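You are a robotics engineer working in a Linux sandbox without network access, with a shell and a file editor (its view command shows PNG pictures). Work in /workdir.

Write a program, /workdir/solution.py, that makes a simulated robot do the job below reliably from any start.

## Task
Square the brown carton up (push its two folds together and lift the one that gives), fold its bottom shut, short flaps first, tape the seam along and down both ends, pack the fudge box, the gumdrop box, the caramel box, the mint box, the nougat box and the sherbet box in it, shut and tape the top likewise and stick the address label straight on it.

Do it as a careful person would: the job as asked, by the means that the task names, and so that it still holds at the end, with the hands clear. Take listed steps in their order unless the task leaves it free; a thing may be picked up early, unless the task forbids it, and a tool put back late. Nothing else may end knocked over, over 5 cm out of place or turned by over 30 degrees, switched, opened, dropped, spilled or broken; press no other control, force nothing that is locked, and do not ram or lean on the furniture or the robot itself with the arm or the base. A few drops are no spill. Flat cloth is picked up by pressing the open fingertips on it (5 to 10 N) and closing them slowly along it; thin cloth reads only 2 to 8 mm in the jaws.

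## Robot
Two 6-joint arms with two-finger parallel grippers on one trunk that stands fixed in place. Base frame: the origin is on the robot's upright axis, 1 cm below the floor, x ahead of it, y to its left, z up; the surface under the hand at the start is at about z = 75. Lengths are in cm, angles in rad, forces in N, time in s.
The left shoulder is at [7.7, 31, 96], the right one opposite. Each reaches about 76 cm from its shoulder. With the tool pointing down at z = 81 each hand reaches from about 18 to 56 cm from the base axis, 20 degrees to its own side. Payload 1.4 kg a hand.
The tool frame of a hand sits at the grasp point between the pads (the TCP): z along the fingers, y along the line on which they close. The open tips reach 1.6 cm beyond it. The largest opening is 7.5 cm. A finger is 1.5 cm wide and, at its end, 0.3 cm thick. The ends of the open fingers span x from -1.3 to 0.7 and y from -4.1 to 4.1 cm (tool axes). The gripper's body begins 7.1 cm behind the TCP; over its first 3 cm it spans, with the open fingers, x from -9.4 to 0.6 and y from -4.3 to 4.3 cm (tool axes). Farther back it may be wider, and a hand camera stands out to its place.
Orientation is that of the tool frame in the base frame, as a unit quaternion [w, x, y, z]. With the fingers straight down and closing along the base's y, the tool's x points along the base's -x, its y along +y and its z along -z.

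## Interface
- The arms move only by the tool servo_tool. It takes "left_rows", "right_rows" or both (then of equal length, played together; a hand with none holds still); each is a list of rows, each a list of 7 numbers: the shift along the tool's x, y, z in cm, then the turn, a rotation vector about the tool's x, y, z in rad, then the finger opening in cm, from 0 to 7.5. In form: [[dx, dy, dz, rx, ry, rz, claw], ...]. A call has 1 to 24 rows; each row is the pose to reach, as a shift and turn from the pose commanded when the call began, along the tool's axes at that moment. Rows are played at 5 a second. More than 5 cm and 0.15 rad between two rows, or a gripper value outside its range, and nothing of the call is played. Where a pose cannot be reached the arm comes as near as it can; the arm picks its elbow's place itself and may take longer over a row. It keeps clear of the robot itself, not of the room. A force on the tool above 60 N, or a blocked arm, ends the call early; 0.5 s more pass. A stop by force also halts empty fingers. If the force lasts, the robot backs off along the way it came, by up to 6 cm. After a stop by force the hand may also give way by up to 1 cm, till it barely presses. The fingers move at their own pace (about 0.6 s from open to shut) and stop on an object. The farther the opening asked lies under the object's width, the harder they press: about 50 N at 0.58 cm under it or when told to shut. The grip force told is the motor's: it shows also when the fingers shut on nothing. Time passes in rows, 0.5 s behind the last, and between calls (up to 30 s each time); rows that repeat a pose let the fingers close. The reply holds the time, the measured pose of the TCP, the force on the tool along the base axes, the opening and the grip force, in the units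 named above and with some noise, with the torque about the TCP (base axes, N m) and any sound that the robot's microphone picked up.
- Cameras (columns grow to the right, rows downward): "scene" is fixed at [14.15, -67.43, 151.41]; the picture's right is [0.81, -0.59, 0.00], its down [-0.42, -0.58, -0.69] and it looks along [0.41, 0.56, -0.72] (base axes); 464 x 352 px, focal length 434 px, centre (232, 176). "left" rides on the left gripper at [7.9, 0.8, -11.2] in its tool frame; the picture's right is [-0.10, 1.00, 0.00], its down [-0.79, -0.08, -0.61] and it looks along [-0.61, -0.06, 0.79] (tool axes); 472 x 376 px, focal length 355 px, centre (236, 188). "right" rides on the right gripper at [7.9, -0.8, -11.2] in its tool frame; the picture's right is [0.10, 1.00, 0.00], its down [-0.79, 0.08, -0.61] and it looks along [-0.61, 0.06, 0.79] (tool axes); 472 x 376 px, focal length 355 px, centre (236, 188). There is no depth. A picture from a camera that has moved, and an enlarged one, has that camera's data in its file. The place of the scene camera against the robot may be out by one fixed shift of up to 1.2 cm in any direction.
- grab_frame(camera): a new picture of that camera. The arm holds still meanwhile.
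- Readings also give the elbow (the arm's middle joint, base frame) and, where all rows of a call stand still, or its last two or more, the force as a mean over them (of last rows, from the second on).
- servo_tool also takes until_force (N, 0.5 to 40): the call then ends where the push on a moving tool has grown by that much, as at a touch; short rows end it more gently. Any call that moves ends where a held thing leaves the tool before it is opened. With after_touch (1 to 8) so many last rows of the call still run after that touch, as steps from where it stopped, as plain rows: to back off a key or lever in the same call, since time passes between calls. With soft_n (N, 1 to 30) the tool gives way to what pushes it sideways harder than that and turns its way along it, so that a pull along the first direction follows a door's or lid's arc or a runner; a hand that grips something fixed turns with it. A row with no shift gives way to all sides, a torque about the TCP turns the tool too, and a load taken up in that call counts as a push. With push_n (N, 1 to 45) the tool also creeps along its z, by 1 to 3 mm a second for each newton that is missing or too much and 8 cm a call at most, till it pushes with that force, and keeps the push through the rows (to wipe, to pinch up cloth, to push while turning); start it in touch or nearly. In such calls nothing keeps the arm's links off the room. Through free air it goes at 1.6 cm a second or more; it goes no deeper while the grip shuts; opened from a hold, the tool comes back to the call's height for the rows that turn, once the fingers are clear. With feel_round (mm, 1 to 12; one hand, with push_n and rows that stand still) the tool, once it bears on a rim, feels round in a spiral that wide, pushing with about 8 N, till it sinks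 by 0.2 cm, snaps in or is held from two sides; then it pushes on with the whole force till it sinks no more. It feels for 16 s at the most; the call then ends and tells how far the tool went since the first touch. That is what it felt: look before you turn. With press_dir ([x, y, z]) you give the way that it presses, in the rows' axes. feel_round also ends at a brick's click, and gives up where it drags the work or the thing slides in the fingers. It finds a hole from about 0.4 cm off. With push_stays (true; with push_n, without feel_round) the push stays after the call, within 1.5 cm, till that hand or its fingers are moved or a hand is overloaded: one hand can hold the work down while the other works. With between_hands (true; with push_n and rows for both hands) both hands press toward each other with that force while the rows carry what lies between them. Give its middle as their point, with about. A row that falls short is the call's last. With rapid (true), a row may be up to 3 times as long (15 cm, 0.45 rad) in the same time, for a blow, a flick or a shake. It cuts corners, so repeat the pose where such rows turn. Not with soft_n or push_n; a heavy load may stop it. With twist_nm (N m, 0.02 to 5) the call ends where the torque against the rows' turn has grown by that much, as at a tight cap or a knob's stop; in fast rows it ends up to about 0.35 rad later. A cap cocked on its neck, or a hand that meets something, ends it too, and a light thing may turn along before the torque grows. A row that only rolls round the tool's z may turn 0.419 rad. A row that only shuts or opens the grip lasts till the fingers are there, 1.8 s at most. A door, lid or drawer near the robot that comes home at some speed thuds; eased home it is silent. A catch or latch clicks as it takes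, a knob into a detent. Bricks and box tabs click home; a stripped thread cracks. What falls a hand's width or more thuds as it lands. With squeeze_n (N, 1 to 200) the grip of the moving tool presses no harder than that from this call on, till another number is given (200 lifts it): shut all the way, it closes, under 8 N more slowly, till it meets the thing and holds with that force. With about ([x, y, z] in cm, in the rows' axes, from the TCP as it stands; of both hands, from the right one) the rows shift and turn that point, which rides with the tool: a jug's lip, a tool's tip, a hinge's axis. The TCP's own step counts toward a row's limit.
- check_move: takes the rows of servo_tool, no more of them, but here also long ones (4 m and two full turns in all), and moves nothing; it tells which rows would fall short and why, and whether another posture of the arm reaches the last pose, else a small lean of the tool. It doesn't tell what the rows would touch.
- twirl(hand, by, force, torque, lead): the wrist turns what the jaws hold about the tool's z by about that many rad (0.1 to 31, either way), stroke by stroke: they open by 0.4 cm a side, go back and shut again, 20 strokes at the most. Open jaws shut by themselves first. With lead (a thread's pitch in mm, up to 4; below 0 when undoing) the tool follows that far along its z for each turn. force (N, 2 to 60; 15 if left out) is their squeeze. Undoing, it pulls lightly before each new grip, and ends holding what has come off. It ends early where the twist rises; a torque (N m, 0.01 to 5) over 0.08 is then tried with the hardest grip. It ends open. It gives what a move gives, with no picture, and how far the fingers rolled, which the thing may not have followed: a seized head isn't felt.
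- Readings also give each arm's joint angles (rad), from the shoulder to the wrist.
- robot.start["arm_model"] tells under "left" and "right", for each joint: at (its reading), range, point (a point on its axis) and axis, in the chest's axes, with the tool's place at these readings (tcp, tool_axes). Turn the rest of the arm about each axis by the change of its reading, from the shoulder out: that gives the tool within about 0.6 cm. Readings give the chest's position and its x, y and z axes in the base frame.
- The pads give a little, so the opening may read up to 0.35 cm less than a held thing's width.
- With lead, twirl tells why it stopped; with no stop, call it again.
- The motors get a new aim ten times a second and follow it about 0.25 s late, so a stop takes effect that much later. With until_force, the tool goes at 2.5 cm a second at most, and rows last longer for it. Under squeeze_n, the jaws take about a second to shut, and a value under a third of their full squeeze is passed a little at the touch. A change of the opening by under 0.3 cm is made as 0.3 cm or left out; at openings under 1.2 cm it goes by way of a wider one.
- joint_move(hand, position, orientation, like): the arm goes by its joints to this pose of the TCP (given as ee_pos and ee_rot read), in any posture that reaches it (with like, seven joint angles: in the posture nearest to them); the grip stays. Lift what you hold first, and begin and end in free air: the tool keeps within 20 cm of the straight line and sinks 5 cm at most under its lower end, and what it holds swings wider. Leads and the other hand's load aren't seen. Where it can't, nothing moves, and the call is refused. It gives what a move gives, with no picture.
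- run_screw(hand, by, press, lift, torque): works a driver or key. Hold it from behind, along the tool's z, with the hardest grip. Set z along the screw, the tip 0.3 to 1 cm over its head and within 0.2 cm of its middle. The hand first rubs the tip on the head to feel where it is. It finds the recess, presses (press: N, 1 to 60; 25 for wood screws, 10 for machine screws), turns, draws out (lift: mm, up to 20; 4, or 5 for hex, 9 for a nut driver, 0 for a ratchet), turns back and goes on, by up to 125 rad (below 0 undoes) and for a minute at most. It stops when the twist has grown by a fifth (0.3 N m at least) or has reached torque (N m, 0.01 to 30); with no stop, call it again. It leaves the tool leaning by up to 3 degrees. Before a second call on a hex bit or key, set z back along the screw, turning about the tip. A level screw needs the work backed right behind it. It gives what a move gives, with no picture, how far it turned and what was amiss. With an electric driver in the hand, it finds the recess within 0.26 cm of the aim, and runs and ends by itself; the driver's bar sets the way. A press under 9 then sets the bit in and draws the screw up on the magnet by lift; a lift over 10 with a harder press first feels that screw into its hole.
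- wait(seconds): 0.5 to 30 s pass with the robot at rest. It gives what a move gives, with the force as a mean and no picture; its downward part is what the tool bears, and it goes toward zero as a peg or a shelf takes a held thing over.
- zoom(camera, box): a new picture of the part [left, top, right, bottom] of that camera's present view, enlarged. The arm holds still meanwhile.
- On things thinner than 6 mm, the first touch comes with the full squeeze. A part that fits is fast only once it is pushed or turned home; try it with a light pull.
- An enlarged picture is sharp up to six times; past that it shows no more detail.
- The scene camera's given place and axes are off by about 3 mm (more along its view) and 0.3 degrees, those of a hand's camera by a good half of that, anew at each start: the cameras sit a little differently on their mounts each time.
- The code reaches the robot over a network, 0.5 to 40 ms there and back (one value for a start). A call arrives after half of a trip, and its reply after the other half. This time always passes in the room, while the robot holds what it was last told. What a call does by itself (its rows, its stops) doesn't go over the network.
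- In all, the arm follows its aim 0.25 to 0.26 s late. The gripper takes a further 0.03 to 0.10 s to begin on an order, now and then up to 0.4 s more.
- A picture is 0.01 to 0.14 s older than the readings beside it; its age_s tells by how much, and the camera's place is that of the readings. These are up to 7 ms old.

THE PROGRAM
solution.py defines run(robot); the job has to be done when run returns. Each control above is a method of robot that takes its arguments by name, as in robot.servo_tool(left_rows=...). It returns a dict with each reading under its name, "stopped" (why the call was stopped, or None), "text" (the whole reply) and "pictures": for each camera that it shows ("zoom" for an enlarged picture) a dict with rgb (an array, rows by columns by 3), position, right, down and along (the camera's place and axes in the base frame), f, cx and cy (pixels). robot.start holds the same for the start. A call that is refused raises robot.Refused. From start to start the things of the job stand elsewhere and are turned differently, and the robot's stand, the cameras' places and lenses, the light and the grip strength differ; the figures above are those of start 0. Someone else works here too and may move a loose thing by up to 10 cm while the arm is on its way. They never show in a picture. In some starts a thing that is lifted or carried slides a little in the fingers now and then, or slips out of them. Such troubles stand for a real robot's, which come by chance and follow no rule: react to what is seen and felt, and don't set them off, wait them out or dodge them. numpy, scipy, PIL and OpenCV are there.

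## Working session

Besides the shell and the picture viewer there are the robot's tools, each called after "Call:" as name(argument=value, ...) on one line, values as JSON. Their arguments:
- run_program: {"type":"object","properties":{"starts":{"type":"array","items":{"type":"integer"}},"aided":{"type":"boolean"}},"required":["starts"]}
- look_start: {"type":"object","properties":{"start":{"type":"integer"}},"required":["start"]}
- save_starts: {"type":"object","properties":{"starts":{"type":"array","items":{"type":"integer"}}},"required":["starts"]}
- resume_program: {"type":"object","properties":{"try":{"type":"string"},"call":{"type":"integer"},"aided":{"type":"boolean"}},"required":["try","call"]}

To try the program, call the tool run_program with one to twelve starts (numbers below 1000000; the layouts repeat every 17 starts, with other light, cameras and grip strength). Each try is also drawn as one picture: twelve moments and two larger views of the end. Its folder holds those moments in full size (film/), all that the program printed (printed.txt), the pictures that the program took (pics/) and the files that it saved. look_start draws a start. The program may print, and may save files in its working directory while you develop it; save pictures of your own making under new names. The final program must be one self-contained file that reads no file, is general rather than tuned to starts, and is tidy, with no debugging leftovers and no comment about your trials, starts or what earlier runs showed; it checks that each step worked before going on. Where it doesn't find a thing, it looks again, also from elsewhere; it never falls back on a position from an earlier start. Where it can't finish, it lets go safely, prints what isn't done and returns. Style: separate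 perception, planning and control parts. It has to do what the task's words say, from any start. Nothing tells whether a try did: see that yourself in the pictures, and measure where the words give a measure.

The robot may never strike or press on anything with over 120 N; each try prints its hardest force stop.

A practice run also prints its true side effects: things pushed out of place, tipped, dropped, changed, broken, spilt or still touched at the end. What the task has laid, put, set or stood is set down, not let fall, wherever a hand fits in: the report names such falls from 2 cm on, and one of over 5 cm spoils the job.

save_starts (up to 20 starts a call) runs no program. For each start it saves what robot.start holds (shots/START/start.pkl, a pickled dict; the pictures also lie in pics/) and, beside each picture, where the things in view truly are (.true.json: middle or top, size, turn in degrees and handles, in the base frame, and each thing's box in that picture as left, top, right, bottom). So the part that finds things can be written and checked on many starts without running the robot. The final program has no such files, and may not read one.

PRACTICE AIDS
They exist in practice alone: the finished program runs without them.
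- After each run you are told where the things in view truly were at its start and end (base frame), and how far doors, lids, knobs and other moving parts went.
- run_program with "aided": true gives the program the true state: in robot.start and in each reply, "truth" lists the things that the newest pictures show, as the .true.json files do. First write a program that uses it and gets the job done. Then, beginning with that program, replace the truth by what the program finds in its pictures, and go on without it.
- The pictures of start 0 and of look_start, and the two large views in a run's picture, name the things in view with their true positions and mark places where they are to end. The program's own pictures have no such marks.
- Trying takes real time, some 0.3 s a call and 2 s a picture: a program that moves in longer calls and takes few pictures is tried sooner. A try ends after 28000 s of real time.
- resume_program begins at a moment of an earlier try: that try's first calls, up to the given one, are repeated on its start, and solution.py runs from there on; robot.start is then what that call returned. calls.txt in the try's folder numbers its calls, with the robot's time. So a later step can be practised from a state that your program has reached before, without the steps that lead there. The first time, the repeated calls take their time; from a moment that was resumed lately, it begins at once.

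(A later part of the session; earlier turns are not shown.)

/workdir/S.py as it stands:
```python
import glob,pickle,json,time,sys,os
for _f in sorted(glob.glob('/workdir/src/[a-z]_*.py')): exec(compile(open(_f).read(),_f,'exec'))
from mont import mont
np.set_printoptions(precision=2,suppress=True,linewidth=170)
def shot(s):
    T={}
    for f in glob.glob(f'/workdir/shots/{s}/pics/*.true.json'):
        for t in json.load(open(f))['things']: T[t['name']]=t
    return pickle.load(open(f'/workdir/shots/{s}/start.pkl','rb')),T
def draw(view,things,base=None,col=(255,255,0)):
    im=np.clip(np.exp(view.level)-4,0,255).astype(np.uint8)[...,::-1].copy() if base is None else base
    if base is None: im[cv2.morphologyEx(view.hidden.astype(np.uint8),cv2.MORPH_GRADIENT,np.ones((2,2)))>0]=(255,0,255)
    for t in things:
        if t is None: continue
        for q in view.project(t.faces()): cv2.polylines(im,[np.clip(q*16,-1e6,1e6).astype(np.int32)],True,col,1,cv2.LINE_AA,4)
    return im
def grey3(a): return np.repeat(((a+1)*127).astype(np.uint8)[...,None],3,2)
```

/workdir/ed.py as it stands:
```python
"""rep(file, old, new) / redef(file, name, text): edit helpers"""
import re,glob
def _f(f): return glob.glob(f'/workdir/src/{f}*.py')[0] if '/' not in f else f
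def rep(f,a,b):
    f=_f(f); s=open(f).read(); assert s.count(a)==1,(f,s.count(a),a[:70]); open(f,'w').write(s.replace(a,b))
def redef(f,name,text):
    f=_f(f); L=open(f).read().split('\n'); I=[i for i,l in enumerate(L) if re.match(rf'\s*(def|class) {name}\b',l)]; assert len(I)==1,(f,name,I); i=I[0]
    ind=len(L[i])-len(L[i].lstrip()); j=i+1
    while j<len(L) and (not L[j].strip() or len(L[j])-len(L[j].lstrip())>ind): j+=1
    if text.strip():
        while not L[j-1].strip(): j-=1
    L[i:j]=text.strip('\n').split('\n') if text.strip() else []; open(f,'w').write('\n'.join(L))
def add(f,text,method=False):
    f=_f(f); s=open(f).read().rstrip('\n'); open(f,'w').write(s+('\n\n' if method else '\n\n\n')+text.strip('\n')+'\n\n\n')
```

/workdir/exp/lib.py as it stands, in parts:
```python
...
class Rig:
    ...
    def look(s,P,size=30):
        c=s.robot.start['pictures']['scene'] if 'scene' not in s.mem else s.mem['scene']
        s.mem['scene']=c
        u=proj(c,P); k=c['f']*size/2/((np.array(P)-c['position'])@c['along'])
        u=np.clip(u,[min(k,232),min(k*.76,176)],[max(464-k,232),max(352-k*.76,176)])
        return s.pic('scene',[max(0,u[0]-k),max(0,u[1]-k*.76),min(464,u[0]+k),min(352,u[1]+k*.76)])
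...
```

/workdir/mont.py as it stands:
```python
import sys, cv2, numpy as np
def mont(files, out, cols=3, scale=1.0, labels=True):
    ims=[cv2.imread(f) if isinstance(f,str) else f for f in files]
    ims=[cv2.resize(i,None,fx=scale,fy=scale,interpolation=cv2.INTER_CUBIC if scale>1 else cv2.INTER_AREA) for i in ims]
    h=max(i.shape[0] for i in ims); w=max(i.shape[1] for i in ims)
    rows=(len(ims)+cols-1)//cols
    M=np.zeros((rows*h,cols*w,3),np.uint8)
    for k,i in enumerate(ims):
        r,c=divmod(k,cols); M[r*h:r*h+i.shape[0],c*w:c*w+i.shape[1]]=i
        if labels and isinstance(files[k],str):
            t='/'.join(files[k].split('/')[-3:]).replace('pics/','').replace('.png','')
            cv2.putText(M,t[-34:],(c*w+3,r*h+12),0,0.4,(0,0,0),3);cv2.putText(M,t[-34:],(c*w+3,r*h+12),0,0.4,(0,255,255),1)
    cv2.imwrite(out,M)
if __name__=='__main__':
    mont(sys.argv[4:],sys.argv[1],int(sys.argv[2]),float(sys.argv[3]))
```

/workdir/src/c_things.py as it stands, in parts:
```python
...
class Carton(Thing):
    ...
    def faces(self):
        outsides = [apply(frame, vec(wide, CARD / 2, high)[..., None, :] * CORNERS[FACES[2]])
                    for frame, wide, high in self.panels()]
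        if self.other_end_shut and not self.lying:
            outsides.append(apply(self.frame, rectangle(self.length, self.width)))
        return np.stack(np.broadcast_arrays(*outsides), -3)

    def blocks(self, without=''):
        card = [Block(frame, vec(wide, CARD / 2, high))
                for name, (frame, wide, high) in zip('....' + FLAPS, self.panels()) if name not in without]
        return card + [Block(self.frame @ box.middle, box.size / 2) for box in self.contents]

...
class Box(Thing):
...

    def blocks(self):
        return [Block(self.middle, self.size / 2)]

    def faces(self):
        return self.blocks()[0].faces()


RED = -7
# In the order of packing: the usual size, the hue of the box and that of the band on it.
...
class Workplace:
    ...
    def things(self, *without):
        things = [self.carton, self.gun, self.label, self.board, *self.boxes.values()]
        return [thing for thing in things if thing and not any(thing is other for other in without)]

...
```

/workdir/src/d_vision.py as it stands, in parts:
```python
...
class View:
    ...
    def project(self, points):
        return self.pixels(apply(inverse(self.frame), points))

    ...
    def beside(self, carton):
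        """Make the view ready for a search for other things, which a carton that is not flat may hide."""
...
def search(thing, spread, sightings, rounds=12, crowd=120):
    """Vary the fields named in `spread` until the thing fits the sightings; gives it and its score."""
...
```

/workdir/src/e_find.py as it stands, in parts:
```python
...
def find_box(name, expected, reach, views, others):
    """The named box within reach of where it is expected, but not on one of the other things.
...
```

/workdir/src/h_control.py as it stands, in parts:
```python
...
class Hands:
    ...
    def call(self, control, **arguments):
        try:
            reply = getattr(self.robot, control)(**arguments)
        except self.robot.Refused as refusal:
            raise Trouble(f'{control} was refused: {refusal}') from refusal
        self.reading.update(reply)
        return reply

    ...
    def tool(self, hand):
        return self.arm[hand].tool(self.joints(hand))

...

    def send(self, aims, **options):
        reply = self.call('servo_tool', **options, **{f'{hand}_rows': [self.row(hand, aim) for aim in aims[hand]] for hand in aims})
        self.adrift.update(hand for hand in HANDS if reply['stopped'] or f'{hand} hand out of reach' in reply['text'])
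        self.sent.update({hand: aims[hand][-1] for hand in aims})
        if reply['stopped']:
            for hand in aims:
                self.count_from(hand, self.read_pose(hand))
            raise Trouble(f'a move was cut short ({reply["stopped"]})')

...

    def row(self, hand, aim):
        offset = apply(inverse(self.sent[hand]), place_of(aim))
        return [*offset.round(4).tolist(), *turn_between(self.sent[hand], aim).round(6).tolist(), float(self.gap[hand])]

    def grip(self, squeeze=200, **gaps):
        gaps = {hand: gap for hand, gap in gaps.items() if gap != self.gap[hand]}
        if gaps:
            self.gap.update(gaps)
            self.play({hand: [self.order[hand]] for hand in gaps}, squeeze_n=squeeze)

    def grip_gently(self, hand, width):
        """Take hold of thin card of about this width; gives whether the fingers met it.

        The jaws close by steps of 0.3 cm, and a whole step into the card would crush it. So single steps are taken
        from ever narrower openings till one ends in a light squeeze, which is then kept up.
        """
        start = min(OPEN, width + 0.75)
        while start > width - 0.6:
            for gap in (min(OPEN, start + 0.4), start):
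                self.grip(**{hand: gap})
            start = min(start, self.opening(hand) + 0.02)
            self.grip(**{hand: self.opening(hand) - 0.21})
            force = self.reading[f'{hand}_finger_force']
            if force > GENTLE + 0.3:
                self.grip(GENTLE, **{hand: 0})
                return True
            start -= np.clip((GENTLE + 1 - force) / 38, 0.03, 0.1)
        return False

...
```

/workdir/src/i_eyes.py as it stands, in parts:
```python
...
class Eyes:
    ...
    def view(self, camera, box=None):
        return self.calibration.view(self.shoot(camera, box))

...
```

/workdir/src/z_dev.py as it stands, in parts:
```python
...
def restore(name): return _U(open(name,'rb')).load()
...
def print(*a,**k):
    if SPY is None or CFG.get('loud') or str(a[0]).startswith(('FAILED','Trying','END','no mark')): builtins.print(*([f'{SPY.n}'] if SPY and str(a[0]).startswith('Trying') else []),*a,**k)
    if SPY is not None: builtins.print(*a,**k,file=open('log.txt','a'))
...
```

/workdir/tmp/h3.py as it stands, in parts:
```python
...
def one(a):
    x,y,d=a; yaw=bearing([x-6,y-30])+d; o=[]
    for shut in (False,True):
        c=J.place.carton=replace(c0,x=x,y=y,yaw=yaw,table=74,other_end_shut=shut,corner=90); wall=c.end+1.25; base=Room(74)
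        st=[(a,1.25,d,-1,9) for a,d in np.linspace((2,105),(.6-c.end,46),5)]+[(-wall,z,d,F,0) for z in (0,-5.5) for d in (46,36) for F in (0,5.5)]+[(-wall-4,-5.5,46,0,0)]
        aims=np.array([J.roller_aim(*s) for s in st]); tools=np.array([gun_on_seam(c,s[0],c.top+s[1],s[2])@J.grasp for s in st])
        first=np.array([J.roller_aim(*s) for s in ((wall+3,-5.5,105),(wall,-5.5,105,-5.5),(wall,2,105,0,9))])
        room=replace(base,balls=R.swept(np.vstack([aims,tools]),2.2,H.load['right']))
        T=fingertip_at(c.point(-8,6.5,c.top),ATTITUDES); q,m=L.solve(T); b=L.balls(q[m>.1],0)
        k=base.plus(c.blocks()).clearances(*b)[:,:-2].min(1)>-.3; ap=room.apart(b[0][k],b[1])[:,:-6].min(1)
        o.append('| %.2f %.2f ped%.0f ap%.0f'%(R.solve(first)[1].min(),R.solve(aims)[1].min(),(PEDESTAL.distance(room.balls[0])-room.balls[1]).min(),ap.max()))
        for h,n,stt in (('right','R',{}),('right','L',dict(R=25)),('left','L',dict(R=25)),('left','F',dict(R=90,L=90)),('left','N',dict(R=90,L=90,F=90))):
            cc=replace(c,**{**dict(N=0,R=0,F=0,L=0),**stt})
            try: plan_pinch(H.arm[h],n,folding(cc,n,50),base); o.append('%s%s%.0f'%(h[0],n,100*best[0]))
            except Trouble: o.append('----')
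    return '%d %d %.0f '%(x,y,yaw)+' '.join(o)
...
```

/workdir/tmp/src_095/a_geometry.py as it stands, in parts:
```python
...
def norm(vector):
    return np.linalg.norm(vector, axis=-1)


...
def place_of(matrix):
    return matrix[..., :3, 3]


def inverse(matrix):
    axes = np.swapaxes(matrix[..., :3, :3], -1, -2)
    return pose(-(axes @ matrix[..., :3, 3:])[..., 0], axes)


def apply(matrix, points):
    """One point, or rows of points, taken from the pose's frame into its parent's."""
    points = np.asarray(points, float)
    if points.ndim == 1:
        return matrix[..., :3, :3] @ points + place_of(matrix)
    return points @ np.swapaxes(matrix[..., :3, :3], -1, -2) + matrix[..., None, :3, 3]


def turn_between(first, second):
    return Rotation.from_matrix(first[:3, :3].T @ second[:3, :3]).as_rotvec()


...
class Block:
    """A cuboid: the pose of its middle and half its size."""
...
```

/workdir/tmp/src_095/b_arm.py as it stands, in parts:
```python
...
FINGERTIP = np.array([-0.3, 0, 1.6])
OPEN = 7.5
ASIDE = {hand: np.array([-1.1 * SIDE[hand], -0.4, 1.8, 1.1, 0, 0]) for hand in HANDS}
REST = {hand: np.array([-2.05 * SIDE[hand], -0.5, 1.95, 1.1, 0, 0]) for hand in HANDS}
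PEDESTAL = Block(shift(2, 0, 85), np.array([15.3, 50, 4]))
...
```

```bash
cd /workdir && ./show find_box like_box agreement search Sighting locate refine 2>/dev/null; grep -n '^def \|^class ' src/d_vision.py src/e_find.py | cut -c1-140
```

```text
# e_find.py
def find_box(name, expected, reach, views, others):
    """The named box within reach of where it is expected, but not on one of the other things.

    Only a wide search reckons that it may lie on another face.
    """
    size, hue, _ = BOXES[name]
    guesses = around(expected, reach, 1, [0])
    free = np.all([block.distance(guesses.place + UP) > 1.2 for thing in others for block in thing.blocks()], 0)
    if not free.any():
        return None
    guesses = replace(guesses, x=guesses.x[free], y=guesses.y[free], yaw=expected.yaw)
    seed, contrast = best_contrast(guesses, views, [like_hue(view, hue) for view in views],
                                   np.vstack([ring(1.3, 2), ring(2.6, 1.5)]), ring(6.5, 2, 16))
    if contrast < 0.1:
        return None
    best, best_score = None, 0
    for shape in np.take(size, [(0, 1, 2), (0, 2, 1), (1, 2, 0)]) if reach > 10 else [expected.shape]:
        box, score = fit_seed(replace(seed, scale=1., shape=tuple(shape)), dict(x=1.2, y=1.2, yaw=50, scale=0.05), views,
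                              lambda view: like_box(view, name, seed.place))
        if score > 1.35 * best_score:
            best, best_score = box, score
    return best
# e_find.py
def like_box(view, name, place):
    """Likeness to the box's two colours or, less so, to its white; the print on it is filled in."""
    _, hue, band_hue = BOXES[name]
    table_light = np.percentile(view.sample(view.light, view.project(place + ring(7.5, 0, 24))), 60)
    white = ramp(view.light - table_light, 0.03, 0.13) * (norm(view.tint) < 0.25)
    likeness = np.maximum.reduce([like_hue(view, hue), like_hue(view, band_hue), 0.7 * white])
    size = int(0.5 * view.focal / norm(place_of(view.frame) - place)) * 2 + 1
    return 2 * cv2.morphologyEx(likeness, cv2.MORPH_CLOSE, cv2.getStructuringElement(cv2.MORPH_ELLIPSE, (size, size))) - 1
# d_vision.py
def agreement(thing, sighting):
    """The share of the thing's visible outline that looks like it, and the share of it that is visible."""
    view, corners = sighting.view, thing.faces().reshape(-1, 3)
    pixels = np.clip(view.project(corners), -view.size, 2 * view.size)
    spots = np.stack(grid(*np.linspace(pixels.min(0), pixels.max(0), 40).T), -1)
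    spots = spots[beyond_outline(apply(inverse(view.frame), thing.faces()), view.rays(spots)) < 0]
    likeness = view.sample(sighting.likeness, spots) * view.shows(spots)
    return (likeness > 0).sum() / max(1, (likeness != 0).sum()), (likeness != 0).sum() / max(1, len(spots))
# d_vision.py
def search(thing, spread, sightings, rounds=12, crowd=120):
    """Vary the fields named in `spread` until the thing fits the sightings; gives it and its score."""
    names, sigma = list(spread), np.array(list(spread.values()), float)
    start = np.array([getattr(thing, name) for name in names], float)
    for sighting in sightings:
        sighting.attend(thing.faces().reshape(-1, 3), 3 + 2 * spread.get('x', 0))

    def scores(guesses):
        faces = varied(thing, names, guesses).faces()
        return sum(sighting.score(faces) for sighting in sightings) - 0.1 * norm((guesses - start) / sigma) ** 2

    dice = np.random.default_rng(0)
    guesses = np.vstack([start, start + sigma * dice.normal(size=(3 * crowd, len(names)))])
    values = scores(guesses)
    for reach, axis in zip(np.geomspace(0.7, 0.06, rounds), itertools.cycle(np.eye(len(names), dtype=bool))):
        best = np.argsort(-values)[:crowd // 8]
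        steps = dice.standard_t(2, size=(crowd, len(names))) * (dice.random((crowd, len(names))) < 0.5)
        first, second, third = guesses[dice.choice(best, (3, crowd))]
        fresh = first + 0.5 * (second - third) * dice.random((crowd, 1)) + 0.6 * reach * sigma * steps
        sweep = np.where(axis, np.linspace(start - 3 * sigma, start + 3 * sigma, 17), guesses[best[0]])
        fresh = np.vstack([np.clip(fresh, start - 3 * sigma, start + 3 * sigma), sweep])
        guesses, values = np.vstack([guesses[best], fresh]), np.r_[values[best], scores(fresh)]
    return varied(thing, names, guesses[values.argmax()]), values.max()
# d_vision.py
class Sighting:
    """What one view says about one thing.

    `likeness` gives for each pixel how much it looks like the thing: from -1, over 0 where the
    picture cannot tell, to 1.
    """

    def __init__(self, view, likeness):
        self.view = view
        self.likeness = np.where(view.hidden, np.maximum(likeness, 0), likeness).astype(np.float32)

    def attend(self, points, slack):
        """Prepare to score guesses that lie within `slack` of the points."""
        view = self.view
        self.density = view.focal / norm(points.mean(0) - place_of(view.frame))
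        pixels = view.project(points)
        low = np.clip(pixels.min(0) - slack * self.density, 0, view.size - 1)
        high = np.clip(pixels.max(0) + slack * self.density, low + 1, view.size)
        step = max(1., np.sqrt(np.prod(high - low) / 1500))
        spots = np.stack(grid(np.arange(low[0], high[0], step), np.arange(low[1], high[1], step)), -1)
        spots += np.random.default_rng(0).uniform(-0.5, 0.5, spots.shape) * step
        self.rays = view.rays(spots)
        self.gains = view.sample(cv2.GaussianBlur(self.likeness, (0, 0), step / 4), spots) * (step / self.density) ** 2
        slopes = [cv2.Sobel(view.level, cv2.CV_32F, *order, scale=1 / 8) for order in ((1, 0), (0, 1))]
        reach = max(1, int(0.2 * self.density))
        self.edges = np.stack([cv2.GaussianBlur(
            cv2.dilate(ramp(np.abs(slopes[0] * np.float32(cos(angle)) + slopes[1] * np.float32(sin(angle))).max(-1),
                            0.015, 0.06) * ~view.hidden, np.ones((2 * reach + 1,) * 2)), (0, 0), reach)
            for angle in range(0, 180, 30)]) - 0.3 * ~view.hidden

    def score(self, faces):
        """For each guess: the area of likeness that it covers, and the length of edges that it explains."""
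        seen = apply(inverse(self.view.frame), faces)
        area = (beyond_outline(seen, self.rays) < 0) @ self.gains
        starts = seen.reshape(len(seen), -1, 1, 3)
        runs = np.roll(seen, -1, -2).reshape(starts.shape) - starts
        points = starts + runs * np.linspace(0.1, 0.9, 5)[:, None]
        pixels = self.view.pixels(points)
        ways = pixels[:, :, 3:4] - pixels[:, :, 2:3]
        bins = np.rint(np.arctan2(ways[..., 0], -ways[..., 1]) * 6 / np.pi).astype(int) % 6
        index = np.clip(np.rint(pixels), 0, self.view.size - 1).astype(int)
        shown = self.view.shows(pixels) & ~covered(seen, points.reshape(len(seen), -1, 3)).reshape(pixels.shape[:-1])
        length = (self.edges[bins, index[..., 1], index[..., 0]] * shown * norm(ways)).sum((1, 2)) / self.density
        return area + 0.3 * length

    def contour(self, near=None, most=250):
        """Rays along the border of what looks like the thing, where nothing hides it."""
        inside = (self.likeness > 0).astype(np.uint8)
        inside = cv2.morphologyEx(inside, cv2.MORPH_OPEN, np.ones((3, 3)))
        border = (inside > cv2.erode(inside, np.ones((3, 3)))) & (cv2.erode(self.likeness, np.ones((5, 5))) < -0.4)
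        pixels = np.argwhere(border & ~self.view.hidden)[:, ::-1]
        smooth = cv2.GaussianBlur(self.likeness, (0, 0), 1.)
        slope = np.stack([self.view.sample(cv2.Sobel(smooth, cv2.CV_32F, *order, scale=1 / 8), pixels)
                          for order in ((1, 0), (0, 1))], -1)
        depth = np.clip(self.view.sample(smooth, pixels) / (norm(slope) + 1e-6), -2, 2)
        rays = self.view.rays(pixels - depth[:, None] * unit(slope))
        if near is not None:
            faces, slack = near
            seen = apply(inverse(self.view.frame), faces)
            rays = rays[np.abs(beyond_outline(seen, rays)) * norm(seen).mean() < slack]
        return rays[::len(rays) // most + 1]
# d_vision.py
def refine(thing, spread, sightings):
    """Lay the outline of a nearly placed thing onto its contours."""
    names, sigma = list(spread), np.array(list(spread.values()), float)
    start = np.array([getattr(thing, name) for name in names], float)
    contours = [(inverse(sighting.view.frame), sighting.contour((thing.faces(), 1.))) for sighting in sightings]

    def misses(steps):
        faces = varied(thing, names, start + sigma * steps).faces()
        seen = [apply(camera, faces) for camera, _ in contours]
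        return np.concatenate([beyond_outline(faces, rays) * norm(faces).mean() / 0.15
                               for faces, (_, rays) in zip(seen, contours)])

    return varied(thing, names, start + sigma * robust_fit(misses, len(names)))
src/d_vision.py:8:def ramp(value, low, high):
src/d_vision.py:12:class View:
src/d_vision.py:72:def beyond_outline(faces, rays):
src/d_vision.py:80:def covered(faces, points):
src/d_vision.py:93:class Sighting:
src/d_vision.py:156:def varied(thing, names, values):
src/d_vision.py:160:def search(thing, spread, sightings, rounds=12, crowd=120):
src/d_vision.py:185:def refine(thing, spread, sightings):
src/d_vision.py:200:def robust_fit(misses, count, scales=(2, 1, 1, 1)):
src/d_vision.py:211:def agreement(thing, sighting):
src/d_vision.py:221:def misfit(thing, sighting):
src/e_find.py:5:def like_tint(view, tint, tolerance, palest=0.5, deepest=2.):
src/e_find.py:13:def sight_carton(view):
src/e_find.py:19:def patches(mask, least):
src/e_find.py:26:def find_flat_carton(view, table):
src/e_find.py:41:def carton_spread(expected, given, wider):
src/e_find.py:49:def fit_carton(expected, spread, sightings):
src/e_find.py:60:def like_hue(view, hue, least=0.3, tolerance=22):
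src/e_find.py:67:def best_contrast(guesses, views, images, inside, outside):
src/e_find.py:80:def best_views(thing, views, most=5):
src/e_find.py:92:def fit_seed(seed, spread, views, likeness):
src/e_find.py:104:def around(thing, reach, step, yaws):
src/e_find.py:111:def ring(radius, height, count=8):
src/e_find.py:116:def like_box(view, name, place):
src/e_find.py:126:def find_box(name, expected, reach, views, others):
src/e_find.py:150:def like_gun(view):
src/e_find.py:154:def find_gun(expected, reach, views):
src/e_find.py:165:def like_paper(view, label):
src/e_find.py:172:def find_label(expected, reach, views):
src/e_find.py:185:def find_laid_label(expected, views):
src/e_find.py:190:def tape_depths(carton, views):
src/e_find.py:210:def stands_bottom_up(carton, views):
src/e_find.py:215:def find_edge(start, yaw, distances, length, views):
```

```bash
cd /workdir && export PYTHONPATH=$PYTHONPATH:. && python3 - <<'E'
from ed import *
rep('h_','''            for gap in (min(OPEN, start + 0.4), start):
                self.grip(**{hand: gap})
''','''            self.gap[hand] = start
            self.send({hand: [self.sent[hand]] * 2}, gaps=[start + 0.4, start])
''')
rep('h_','start = min(OPEN, width + 0.75)','start = min(OPEN - 0.4, width + 0.8)')
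rep('h_','''    def send(self, aims, **options):
        reply = self.call('servo_tool', **options, **{f'{hand}_rows': [self.row(hand, aim) for aim in aims[hand]] for hand in aims})
''','''    def send(self, aims, gaps=None, **options):
        reply = self.call('servo_tool', **options, **{f'{hand}_rows': self.rows(hand, aims[hand], gaps) for hand in aims})
''')
rep('h_','''    def row(self, hand, aim):
        offset = apply(inverse(self.sent[hand]), place_of(aim))
        return [*offset.round(4).tolist(), *turn_between(self.sent[hand], aim).round(6).tolist(), float(self.gap[hand])]
''','''    def rows(self, hand, aims, gaps):
        start = self.sent[hand]
        return [[*apply(inverse(start), place_of(aim)).round(4).tolist(), *turn_between(start, aim).round(6).tolist(), float(gap)]
                for aim, gap in zip(aims, gaps or itertools.repeat(self.gap[hand]))]
''')
rep('b_','OPEN = 7.5\n','OPEN = 7.5\nGENTLE = 3          # a squeeze that carries a box of sweets and leaves no dent\n')
rep('c_','''    def blocks(self):
        return [Block(self.middle, self.size / 2)]
''','''    def blocks(self):
        return [Block(self.middle, self.size / 2)]

    def width_in(self, tool):
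        """The opening at which both pads meet the box, which is wider if they are askew."""
        square = abs(tool[:3, 1] @ self.middle[:3, 1])
        return (self.size[1] + 1.5 * np.sqrt(max(0, 1 - square ** 2))) / square
''')
E
python3 - <<'E'
import glob,re
for f in sorted(glob.glob('/workdir/runs/0[789]*/log.txt')+glob.glob('/workdir/runs/100*/log.txt')):
    if 85<=int(f.split('/')[3][:3])<=91: continue
    L=open(f).read().split('\n'); out=[]; step=-1
    for i,l in enumerate(L):
        if l.startswith('#'): step=int(l[1:3])
        m=re.search(r'\[(\d+)\] stopped in row (\d+) \((\w).*left the tool',l)
        if m:
            prev=[x for x in L[max(0,i-3):i] if ' . ' in x or 'gripped' in x]
            out.append(f"s{step+1}:{m[3]}:{(prev[-1].split()[2] if ' . ' in prev[-1] else 'grip') if prev else '?'}+{int(m[1])-int(prev[-1].split()[0]) if prev else ''}.{m[2]}")
    print(f.split('/')[3],f'({step})',*out,end=' | ')
E
```

```text
074_start0 (1) | 074_start1 (0) | 074_start2 (2) s1:r:?+.10 | 074_start3 (15) s14:l:?+.4 | 074_start4 (2) s3:r:?+.5 | 074_start5 (6) s2:l:?+.4 s3:r:?+.4 | 075_start5 (3) | 077_start0 (1) | 077_start10 (1) | 077_start11 (2) | 077_start12 (1) s2:l:grip+1.5 s2:l:take_box:11+1.1 s2:l:take_box:11+3.1 | 077_start14 (5) s6:l:press_flap:7+2.9 s6:l:press_flap:7+2.10 s6:l:press_flap:7+2.8 | 077_start15 (6) | 077_start16 (5) s6:l:press_flap:7+2.9 s6:l:press_flap:7+2.10 | 077_start2 (5) | 077_start6 (8) s2:l:grip+1.5 s2:l:take_box:11+1.18 | 077_start7 (6) | 077_start8 (5) s6:l:press_flap:7+2.11 s6:l:press_flap:7+2.11 s6:l:press_flap:7+2.11 | 077_start9 (0) | 078_start0 (1) | 078_start1 (1) s2:l:grip+1.5 | 078_start10 (5) | 078_start12 (5) | 078_start14 (1) | 078_start16 (1) | 078_start2 (5) s2:l:grip+1.5 | 078_start3 (5) | 078_start4 (1) |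 078_start5 (5) | 078_start6 (5) | 078_start9 (1) | 081_start0 (1) | 081_start1 (5) | 081_start10 (6) | 081_start12 (6) | 081_start14 (1) | 081_start16 (1) | 081_start2 (7) s2:l:take_box:11+1.5 | 081_start3 (22) | 081_start4 (6) | 081_start5 (17) | 081_start6 (6) s2:l:grip+1.5 s2:l:take_box:11+1.9 s7:r:take_gun:13+2.11 | 081_start9 (5) | 082_start12 (2) | 083_start12 (2) s0:l:_exp:3+14.2 s0:l:_exp:3+23.2 s0:l:?+.2 | 084_start0 (1) s2:l:take_box:9+7.2 | 084_start1 (5) s2:l:take_box:9+7.2 s2:l:grip+1.3 s2:l:take_box:9+7.2 s2:l:grip+1.1 | 084_start11 (2) s2:l:take_box:9+8.2 s2:l:take_box:9+8.2 | 084_start12 (5) s2:l:take_box:9+7.2 s2:l:take_box:9+7.2 s2:l:take_box:9+8.2 s2:l:take_box:9+7.2 s2:l:take_box:9+11.2 s2:l:take_box:9+11.2 s2:l:take_box:9+10.2 s2:l:take_box:9+11.2 s2:l:take_box:9+11.2 s2:l:grip+1.6 s2:l:take_box:9+6.2 s2:l:take_box:9+10.2 | 084_start13 (1) s2:l:take_box:11+2.5 | 084_start14 (1) | 084_start15 (5) | 084_start16 (2) s2:l:take_box:9+7.2 | 084_start6 (5) | 084_start7 (1) | 084_start8 (1) s2:l:take_box:9+7.2 | 084_start9 (0) s1:r:take_gun:13+2.14 | 092_start0 (1) | 092_start1 (1) | 092_start14 (1) | 092_start16 (1) | 093_start11 (0) | 093_start16 (1) | 093_start6 (1) | 094_start0 (1) | 094_start1 (1) s2:r:grip+1.5 s2:r:grip+1.4 s2:r:grip+1.5 s2:r:grip+1.5 s2:r:grip+1.5 | 094_start11 (18) | 094_start12 (7) | 094_start13 (22) s14:l:grip+1.5 | 094_start14 (1) | 094_start15 (9) | 094_start16 (5) | 094_start6 (9) s2:l:grip+1.4 s7:r:draw_back:4+4.19 | 094_start7 (9) s2:l:grip+1.4 s2:l:grip+1.4 s2:l:take_box:10+1.14 | 094_start8 (9) | 094_start9 (7) s2:l:take_box:10+1.8 | 095_start12 (10) | 096_start0 (2) | 096_start1 (2) s2:l:take_box:10+1.10 | 096_start10 (2) | 096_start14 (2) | 097_start0 (2) | 098_start0 (2) | 099_start0 (2) | 100_start104 (22) s15:l:take_box:10+1.21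 | 100_start105 (22) s14:l:take_box:10+1.5 | 100_start106 (7) | 100_start107 (19) | 100_start108 (18) s2:l:take_box:10+1.6 s7:r:draw_back:4+4.11 s14:l:take_box:10+1.6 | 100_start109 (1) | 100_start111 (20) s2:l:grip+1.5 s21:r:take_gun:17+1.5 | 100_start112 (22) | 100_start114 (16) | 100_start118 (22) | 
```

```bash
cd /workdir && ./show Labeller like_paper find_label Label; sed -n '/^#19/,$p' runs/100_start107/log.txt | cut -c1-170 | head -30
```

```text
# j_job.py
class Labeller(Worker):
    """Sticks the label on the carton's top. Its glue takes only where it is pressed."""
    RUB = 7

    def take_label(self, pick):
        hands, label = self.hands, self.place.label
        hands.grip(right=4)
        hands.travel('right', pose(label.way(-4.5, 0, 0)) @ pick, self.room())
        if not self.eyes.still_there('right', label, lambda view: like_paper(view, label)):
            raise Trouble('the label has been moved')
        hands.move(right=pick, step=1)
        hands.pinch('right')
        hands.move(right=peeling(label, pick, [2, 4, 6, 9.5]), step=0.6)

    def lay_label(self, goal, put):
        """Unroll it from its far end, again if it comes to lie askew; gives it as it lies, and the pinch."""
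        hands, heights = self.hands, [8.5, 6.2, 5, 4, 3, 2, 1]
        self.give_way('left', [put])
        hands.travel('right', peeling(goal, put, heights[0] + 2), self.room().plus(self.place.carton.blocks(), spare=5), step=3)
        for tries_left in (2, 1, 0):
            hands.move(right=peeling(goal, put, heights), step=0.6)
            label = self.eyes.look_at_laid_label(replace(goal, bent=18))
            if label.is_near(goal, 1, 2.5) or not tries_left:
                return replace(label, bent=0), put
            hands.move(right=peeling(goal, put, heights[::-1]), step=0.6)
            put = goal.frame @ inverse(label.frame) @ put

    def stick_label(self):
        hands = self.hands
        self.eyes.look_at_carton()
        self.eyes.look_at_label()
        goal, pick, put, pin = plan_labelling(hands.arm, self.place)
        self.take_label(pick)
        label, put = self.lay_label(goal, put)
        pin = fingertip_at(label.point(LABEL_PIN, 0, label.height), pin)
        self.hold_down('left', pin, 8, 0, 4)
        hands.gap['right'], hands.pinching['right'] = 1.4, False
        hands.move(right=pose(label.way([0, 0, 0, -2, -4, -4], 0, [1.3, 1.5, 1.5, 1.8, 2.5, 6])) @ put, step=0.5)
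        self.lift_off('left', 4)
        return label

    def rub_label_on(self, label):
        """Stroke it with the left fingertip, away from where it already sticks and from its middle line outward."""
        hands = self.hands
        self.clear_hands()
        label = self.eyes.look_at_laid_label(label)
        corners = label.face @ pose(rectangle(label.LENGTH + 1, label.WIDTH - 1))
        tool = plan_touch(hands.arm['left'], corners, self.room(), -self.RUB * UP, tip_glide)[0]
        hands.travel('left', fingertip_at(label.point(LABEL_PIN, 0, label.height + 4), tool), self.room())
        for across in (0, 1.5, -1.5, 3, -3):
            tools = fingertip_at(label.point([5, 5, 5, -6, -6], [0, 0, across, across, across], label.height), tool)
            above = shift(z=1.8) @ tools
            hands.move(left=[above[0], *hands.pressing('left', tools, -self.RUB * UP), above[-1]], step=0.9)
        hands.draw_back('left', 4, UP)

    def label(self):
        label = self.persist(self.stick_label)
        self.persist(lambda: self.rub_label_on(label))
        if abs(wrap(self.eyes.look_at_laid_label(label).yaw - self.eyes.look_at_carton().yaw, 180)) > 6:
            raise Trouble('the label is askew')
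# e_find.py
def like_paper(view, label):
    light = cv2.morphologyEx(view.level.min(-1), cv2.MORPH_CLOSE, np.ones((5, 5)))
    spots = view.project(label.point(*grid(np.arange(-5, 6), np.arange(-3, 4), label.height)))
    white = np.percentile(view.sample(light, spots), 85)
    return 2 * ramp(light, white - 0.3, white - 0.05) * ramp(norm(view.tint), 0.35, 0.2) - 1
# e_find.py
def find_label(expected, reach, views):
    """The white label against the dark top of its feeder."""
    along, across = grid([-2, 0.3, 2.6, 4.8], [-1, 1])
    inside = np.vstack([vec(along, 3 * across, expected.height), vec(4.8, [-2.5, 0, 2.5], expected.height),
                        vec(-4.8, [-3, 3], expected.height)])
    outside = np.vstack([vec(along, 4.8 * across, expected.height), vec(7, [-2.5, 0, 2.5, -4.8, 4.8], expected.height)])
    seed, contrast = best_contrast(around(expected, reach, 1.2, range(-60, 61, 10)), views,
                                   [view.light for view in views], inside, outside)
    if contrast < 0.4:
        return None
    return fit_seed(seed, dict(x=1, y=1, yaw=6, height=0.2), views, lambda view: like_paper(view, seed))[0]
# c_things.py
class Label(Thing):
    """The label, with x along it away from the end that overhangs its feeder. That end may be bent up."""
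    height: float = 7.5
    bent: float = 0.
    LENGTH, WIDTH = 11.4, 7.6

    face = property(lambda self: self.frame @ shift(z=self.height))

    def blocks(self):
        """The feeder, and the label on it."""
        return [Block(self.frame @ shift(2.6, 0, self.height / 2), vec(5.9, 6, self.height / 2)),
                Block(self.face, vec(self.LENGTH / 2, self.WIDTH / 2, 0.5))]

    def faces(self):
        halves = self.face @ shift(self.LENGTH / 4), self.face @ rot_y(self.bent) @ shift(-self.LENGTH / 4)
        return apply(np.stack(np.broadcast_arrays(*halves), -3), rectangle(self.LENGTH / 2, self.WIDTH))
#19 tape the top @824 4s
  829 see(45.9,-6.1,-42) c90 N90 R100 F90 L78 | T(45.8,-6.1,-42) t0 c91 bt90 ft90 lt90 rt90
   834 label (59.2,-38.1,5.7) b0 (array([ 58.9, -38.1,  81. ]), 6.0, [80.5, 80.6])
Trying again: the label has been moved
   838 . let_go:6 | l tip -20.3 4.0 23.1 lag -0.0 0.0 0.1 F -2 -1 -0 g0.0/41
   839 . draw_back:4 | l tip -23.1 6.3 27.6 lag 0.0 0.0 0.2 F 1 -1 -1 g0.0/41
   840 . let_go:6 | r tip 24.5 -20.7 7.2 lag 0.0 0.1 0.2 F 1 -0 1 g4.0/0
   842 . draw_back:4 | r tip 19.9 -20.8 11.0 lag 0.1 0.1 -0.0 F 1 1 -2 g7.0/0
  847 see(45.9,-6.1,-41) c90 N90 R100 F90 L78 | T(45.8,-6.1,-42) t0 c91 bt90 ft90 lt90 rt90
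   852 label (59.1,-38.1,6.0) b0 (array([ 58.9, -38.1,  81. ]), 6.0, [80.5, 80.6])
Trying again: the label has been moved
   856 . let_go:6 | l tip -23.9 6.3 25.6 lag 0.1 -0.1 -0.0 F -1 -3 -1 g0.0/42
   857 . draw_back:4 | l tip -26.5 8.8 30.5 lag 0.1 -0.1 0.0 F -0 -2 -2 g0.0/42
   858 . let_go:6 | r tip 24.5 -20.8 7.0 lag 0.0 0.0 0.3 F -0 -0 1 g4.0/0
   860 . draw_back:4 | r tip 19.8 -20.9 10.5 lag 0.1 0.2 0.3 F 1 1 -3 g7.0/0
  865 see(45.8,-6.2,-42) c90 N90 R100 F90 L78 | T(45.8,-6.1,-42) t0 c91 bt90 ft90 lt90 rt90
   870 label (59.1,-38.1,6.0) b0 (array([ 58.9, -38.1,  81. ]), 6.0, [80.5, 80.6])
Trying again: the label has been moved
   874 . let_go:6 | l tip -22.1 7.7 32.0 lag 0.1 -0.1 -0.0 F -1 -3 -1 g0.0/42
   875 . draw_back:4 | l tip -23.5 8.9 34.5 lag 0.2 0.0 0.0 F -1 -2 -1 g0.0/42
   876 . let_go:6 | r tip 24.8 -20.5 7.4 lag -0.0 0.1 0.2 F -1 -1 1 g4.0/0
   878 . draw_back:4 | r tip 20.1 -20.7 11.1 lag 0.1 0.2 0.1 F 2 0 -4 g7.0/0
FAILED stick the label on 878 Trouble('the label has been moved') take_label:2920 < stick_label:2943 < <lambda>:2192 < until:2174 < until:2181
   879 end T(45.8,-6.1,-42) t0 c91 bt90 rt90
```

```bash
cd /workdir && ls runs/100_start107/pics | tail -8 | tr '\n' ' '; f=$(ls runs/100_start107/pics/*right*.png | tail -1); g=$(ls runs/100_start109/pics/*.png | tail -9); python3 mont.py tmp/m.png 4 0.7 $f $(echo $g | cut -d' ' -f2-8); tail -12 runs/100_start109/log.txt | cut -c1-200
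```

```text
928_right.json 928_right.png 929_zoom.json 929_zoom.png 932_right.json 932_right.png 938_zoom.json 938_zoom.png    179 . lower:4 | l tip -49.8 21.8 1.0 lag 0.3 0.4 0.2 F -0 -1 2 g4.6/5
   181 . move_box:10 | l tip -50.0 22.0 5.9 lag 0.3 -0.0 -0.1 F 0 -1 -2 g7.5/0
   189 gumdrop (23.5,26.6,69) [8.  5.1 2.9] (array([-0.3,  0. , -0.1]), -1, [5.2, 8.1, 2.9])
   194 mint (50.7,-12.9,-91) [7.2 4.6 2.2] (array([-0.2, -0.1, -0.1]), -1, [4.7, 7.3, 2.3])
Trying again: the mint box has been moved
   198 . let_go:6 | l tip -11.5 21.4 5.8 lag 0.1 0.4 0.6 F 1 4 -1 g7.5/0
   199 . draw_back:4 | l tip -14.7 21.1 10.8 lag 0.1 0.1 0.1 F 2 3 -0 g7.5/0
   200 . let_go:6 | r tip 24.8 -33.2 27.9 lag 0.0 -0.0 -0.1 F 1 0 1 g6.0/0
   202 . draw_back:4 | r tip 23.2 -32.1 33.4 lag -0.1 0.0 0.2 F -1 -2 -2 g7.5/0
   210 mint (50.8,-20.0,-90) [7.2 4.7 2.3] (array([-0.1,  0.1, -0.1]), 0, [4.7, 7.3, 2.3])
FAILED make room for the carton 221 Trouble('the box is not to be seen') look_for:2071 < look_at_box:2075 < g:3069 < g:3103 < check_boxes:2088
   222 end T(29.1,-24.1,-89) t90 c2 
```

View /workdir/tmp/m.png

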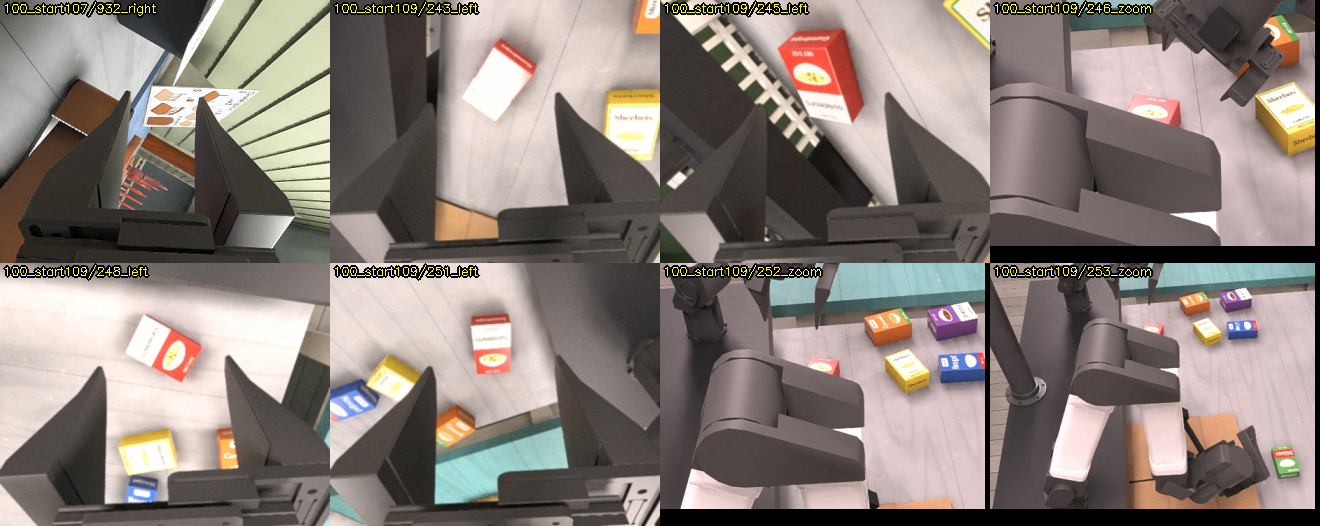

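```bash
cd /workdir && export PYTHONPATH=$PYTHONPATH:. OMP_NUM_THREADS=1 OPENBLAS_NUM_THREADS=1 && ./build && ./show like_hue best_contrast best_views fit_seed around View; grep -n -A8 '^BOXES' src/c_things.py | cut -c1-150; cat tmp/lb2.py
```

```text
# e_find.py
def like_hue(view, hue, least=0.3, tolerance=22):
    """From 0 to 1. Before the carton an orange has to be deep, as its brown is a pale orange."""
    off = np.abs(wrap(np.degrees(np.arctan2(view.tint[..., 1], view.tint[..., 0])) - hue))
    near_brown = view.may_be_carton & (like_tint(view, view.brown, 0.11, deepest=1.6) > 0)
    return ramp(off, tolerance + 7, tolerance - 7) * ramp(norm(view.tint), 0.4 * least, 1.6 * least) * ~near_brown
# e_find.py
def best_contrast(guesses, views, images, inside, outside):
    """The guess for which the images, over all views, are highest at `inside` against `outside`."""
    points = apply(guesses.frame, np.vstack([inside, outside])).astype(np.float32)
    total, count = np.zeros((2, len(points)))
    for view, image in zip(views, images):
        pixels = view.project(points)
        values = np.where(view.shows(pixels), view.sample(np.where(view.hidden, np.nan, image), pixels), np.nan)
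        steps = np.clip(values[:, :len(inside)] - values[:, len(inside):], -1, 1)
        total, count = total + np.nansum(steps, 1), count + np.isfinite(steps).sum(1)
    contrast = total / (count + 0.25 * len(inside) * np.sqrt(len(views)))
    return guesses.moved_to(guesses.frame[contrast.argmax()]), contrast.max()
# e_find.py
def best_views(thing, views, most=5):
    """The views that show the thing whole and largest."""
    corners = thing.faces().reshape(-1, 3)

    def worth(view):
        pixels = view.project(corners)
        share = (view.shows(pixels) & ~view.sample(view.hidden, pixels)).mean()
        return (share - 0.55) * min(10., view.focal / norm(place_of(view.frame) - thing.place))

    return [view for view in sorted(views, key=worth)[::-1][:most] if worth(view) > 0]
# e_find.py
def fit_seed(seed, spread, views, likeness):
    """Fit a roughly found thing; gives it and its score, or None if the pictures do not bear it out."""
    sightings = [Sighting(view, likeness(view)) for view in best_views(seed, views)]
    if not sightings:
        return None, 0
    thing, score = search(seed, spread, sightings)
    thing = refine(thing, {name: 3 if name == 'yaw' else sigma / 3 for name, sigma in spread.items()}, sightings)
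    if np.median([agreement(thing, sighting)[0] for sighting in sightings]) < 0.7:
        return None, 0
    return thing, score
# e_find.py
def around(thing, reach, step, yaws):
    """Guesses within reach of a thing."""
    offsets = np.arange(-reach, reach + 0.1, step)
    x, y, yaw = grid(thing.x + offsets, thing.y + offsets, thing.yaw + np.asarray(yaws))
    return replace(thing, x=x, y=y, yaw=yaw)
# d_vision.py
class View:
    """A picture, its camera's pose, and where the robot may be in the way.

    A tint is (log red/green, log blue/green): shading hardly changes it.
    """

    def __init__(self, picture, frame):
        self.frame, self.focal = frame, picture['f']
        self.centre = np.array([picture['cx'], picture['cy']]) - 0.5
        self.level = np.log(cv2.GaussianBlur(picture['rgb'].astype(np.float32), (0, 0), 0.8) + 4)
        self.light = self.level.max(-1)
        self.tint = self.level[..., ::2] - self.level[..., 1:2]
        self.size = np.array(self.light.shape[::-1])
        self.hidden = np.zeros(self.light.shape, bool)
        self.may_be_carton = ~self.hidden
        self.grey, self.brown, self.table_light = np.zeros(2), CARTON_TINT, np.median(self.light)

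    def rays(self, pixels):
        """Unit directions in the camera's frame."""
        slope = (pixels - self.centre) / self.focal
        return unit(vec(slope[..., 0], slope[..., 1], 1))

    def pixels(self, seen):
        """Pixels of points given in the camera's frame."""
        return seen[..., :2] / np.maximum(seen[..., 2:], 0.1) * self.focal + self.centre

    def project(self, points):
        return self.pixels(apply(inverse(self.frame), points))

    def on_level(self, pixels, height):
        rays = self.rays(pixels) @ self.frame[:3, :3].T
        return place_of(self.frame) + rays * (height - self.frame[2, 3]) / np.minimum(rays[..., 2:], -1e-3)

    def shows(self, pixels):
        return ((pixels >= 0) & (pixels <= self.size - 1)).all(-1)

    def sample(self, image, pixels):
        index = np.clip(np.rint(pixels), 0, self.size - 1).astype(int)
        return image[index[..., 1], index[..., 0]]

    def lattice(self, step=1):
        return np.dstack(np.meshgrid(np.arange(0, self.size[0], step), np.arange(0, self.size[1], step)))

    def hide(self, middles, radii):
        mask = self.hidden.astype(np.uint8)
        for seen, radius in zip(apply(inverse(self.frame), middles), radii):
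            if seen[2] > 2 * radius:
                size = self.focal * radius * norm(seen) / seen[2] ** 2
                cv2.circle(mask, np.rint(self.pixels(seen)).astype(int).tolist(), int(size), 1, -1)
        self.hidden = mask > 0

    def beside(self, carton):
        """Make the view ready for a search for other things, which a carton that is not flat may hide."""
        seen = apply(inverse(self.frame), carton.faces())
        mask = beyond_outline(seen, self.rays(self.lattice()).reshape(-1, 3)) < 1 / norm(seen).mean()
        self.may_be_carton = mask.reshape(self.hidden.shape)
        self.hidden = self.hidden | (self.may_be_carton & (carton.corner > 8))
        return self
151:BOXES = {'fudge': ((8.0, 5.2, 3.4), 55, -55), 'gumdrop': ((7.8, 5.0, 2.8), RED, -88),
152-         'caramel': ((7.5, 5.0, 3.25), -51, -127), 'mint': ((7.05, 4.55, 2.2), -128, RED),
153-         'nougat': ((8.0, 4.45, 2.8), 128, RED), 'sherbet': ((7.25, 4.8, 3.0), -85, -85)}
154-PLAINEST_FIRST = ('fudge', 'nougat', 'sherbet', 'caramel', 'mint', 'gumdrop')   # whose hue is on no other box
155-
156-
157-@dataclass(frozen=True)
158-class Gun(Thing):
159-    """The tape gun on its side. Its own frame is at the handle's end, in the middle of the tape's width."""
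"""replay box looks with the present code; prints the bad ones: lb2.py RUN.."""
from S import *
import S,glob,sys
from multiprocessing import Pool
def one(p):
    d=restore(p)
    if d['name']!='look_at_box': return
    n=d['a'][0]; t=d['truth'].get(n+' box')
    if not t or t['tilt']>5 or t['centre'][2]<70: return
    P=d['before']; box=P.boxes[n]; shots=d['shots']; k=0; b=None; hv=[]; sc=[]
    fs=S.fit_seed
    def f(*a):
        r=fs(*a); sc.append(round(float(r[1]),2)); return r
    S.fit_seed=f
    for sh in shots:
        v=d['cal'].view(sh)
        if sh.camera!='scene': hv.append(v); continue
        b=find_box(n,box,(4,13,26)[k],[w.beside(P.carton) for w in hv+[v]],P.things(box)); k+=1
        if b: break
    S.fit_seed=fs
    if b is None: return p,n,None,sc
    return p,n,np.r_[apply(inverse(b.middle)@d['G'],t['centre']),wrap(b.yaw-t['yaw']-90,180),b.size[0]/t['size'][1]-1,b.size[2]/t['size'][2]-1],sc,b.place[:2].round(),len(hv)
if __name__=='__main__':
    R=[r for r in Pool(2).map(one,sorted(sum((glob.glob(f'runs/{a}*/look*.pkl') for a in sys.argv[1:]),[]))) if r]
    E=np.array([r[2] for r in R if r[2] is not None]); print(len(R),'looks; rms',np.sqrt((E**2).mean(0)).round(2),'median',np.median(np.abs(E),0).round(2))
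    for r in R:
        if r[2] is None or (np.abs(r[2])>[.7,.6,.5,7,.1,.15]).any(): print(r[0][5:-4],r[1],None if r[2] is None else r[2].round(1),*r[3:])
```

```bash
cd /workdir && export PYTHONPATH=$PYTHONPATH:. OMP_NUM_THREADS=1 OPENBLAS_NUM_THREADS=1 && cat > tmp/bv.py <<'E'
"""show what find_box sees in a saved look: bv.py look.pkl [stage]"""
from S import *
import S,sys
d=restore(sys.argv[1]); n=d['a'][0]; P=d['before']; box=P.boxes[n]; t=d['truth'].get(n+' box'); print(box, t and (apply(d['G'],t['centre']),t['yaw']+90,t['tilt']))
ag=S.agreement; T=[]
def a(th,s):
    r=ag(th,s); v=s.view; im=np.clip(np.exp(v.level)-4,0,255).astype(np.uint8)[...,::-1].copy(); lk=np.dstack([(127+127*s.likeness).astype(np.uint8)]*3).copy()
    for f in th.faces(): cv2.polylines(lk,[np.rint(v.project(f)).astype(np.int32)],True,(0,0,255),1)
    c=v.project(place_of(th.middle)); h=8*v.focal/norm(place_of(v.frame)-th.place); M=np.array([[80/h,0,80-c[0]*80/h],[0,80/h,80-c[1]*80/h]])
    o=np.vstack([cv2.warpAffine(x,M,(160,160)) for x in (im,lk)]); cv2.putText(o,'%.2f %.2f'%r,(3,175),0,.45,(0,255,0)); T.append(o); return r
S.agreement=a; hv=[]; k=0
for sh in d['shots']:
    v=d['cal'].view(sh)
    if sh.camera!='scene': hv.append(v); continue
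    b=find_box(n,box,(4,13,26)[k],[w.beside(P.carton) for w in hv+[v]],P.things(box)); k+=1; print(b,len(T))
    if b: break
cv2.imwrite('tmp/m.png',np.hstack(T[:8]))
E
python3 tmp/bv.py runs/100_start109/look0221.pkl; python3 tmp/lb2.py 100
```

```text
Box(x=np.float64(23.51405417433667), y=np.float64(26.621283692896814), table=np.float64(75.10617544260245), yaw=np.float64(69.45824181695322), scale=np.float64(1.0259280958740056), shape=(np.float64(7.8), np.float64(5.0), np.float64(2.8))) (array([23.82, 26.62, 76.61]), 250.0, 0)
None 3
None 18
None 33
121 looks; rms [0.22 0.3  0.05 0.73 0.02 0.02] median [0.13 0.17 0.04 0.43 0.01 0.01]
100_start104/look0539 gumdrop [-0.6  0.7  0.1 -1.  -0.  -0. ] [92.77] [49. 50.] 2
100_start104/look0561 caramel [-0.7  0.6  0.1 -0.7 -0.1 -0. ] [122.83] [57. 33.] 2
100_start107/look0554 caramel [-0.4  0.8 -0.1  0.3  0.   0. ] [132.95] [60. 40.] 2
100_start109/look0221 gumdrop None [0.0, 0.0, 0.0, 0.0, 0.0, 0.0, 0.0]
100_start111/look0578 gumdrop [-0.1  0.6 -0.  -0.   0.   0.1] [168.92] [50. 44.] 2
100_start112/look0208 nougat [ 0.2 -1.3 -0.1 -0.1  0.   0. ] [91.53] [77. -4.] 2
100_start112/look0230 nougat None [0.0, 0.0, 0.0, 0.0, 0.0, 0.0, 0.0]
100_start112/look0666 gumdrop [ 0.2 -0.6 -0.1 -0.7  0.   0. ] [159.94] [51. 38.] 2
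100_start112/look0732 nougat [ 0.2 -0.7 -0.   0.1 -0.  -0. ] [134.14] [61. 40.] 2
100_start118/look0606 caramel [ 0.3 -0.8  0.   0.9 -0.   0. ] [124.26] [53. 44.] 2
```

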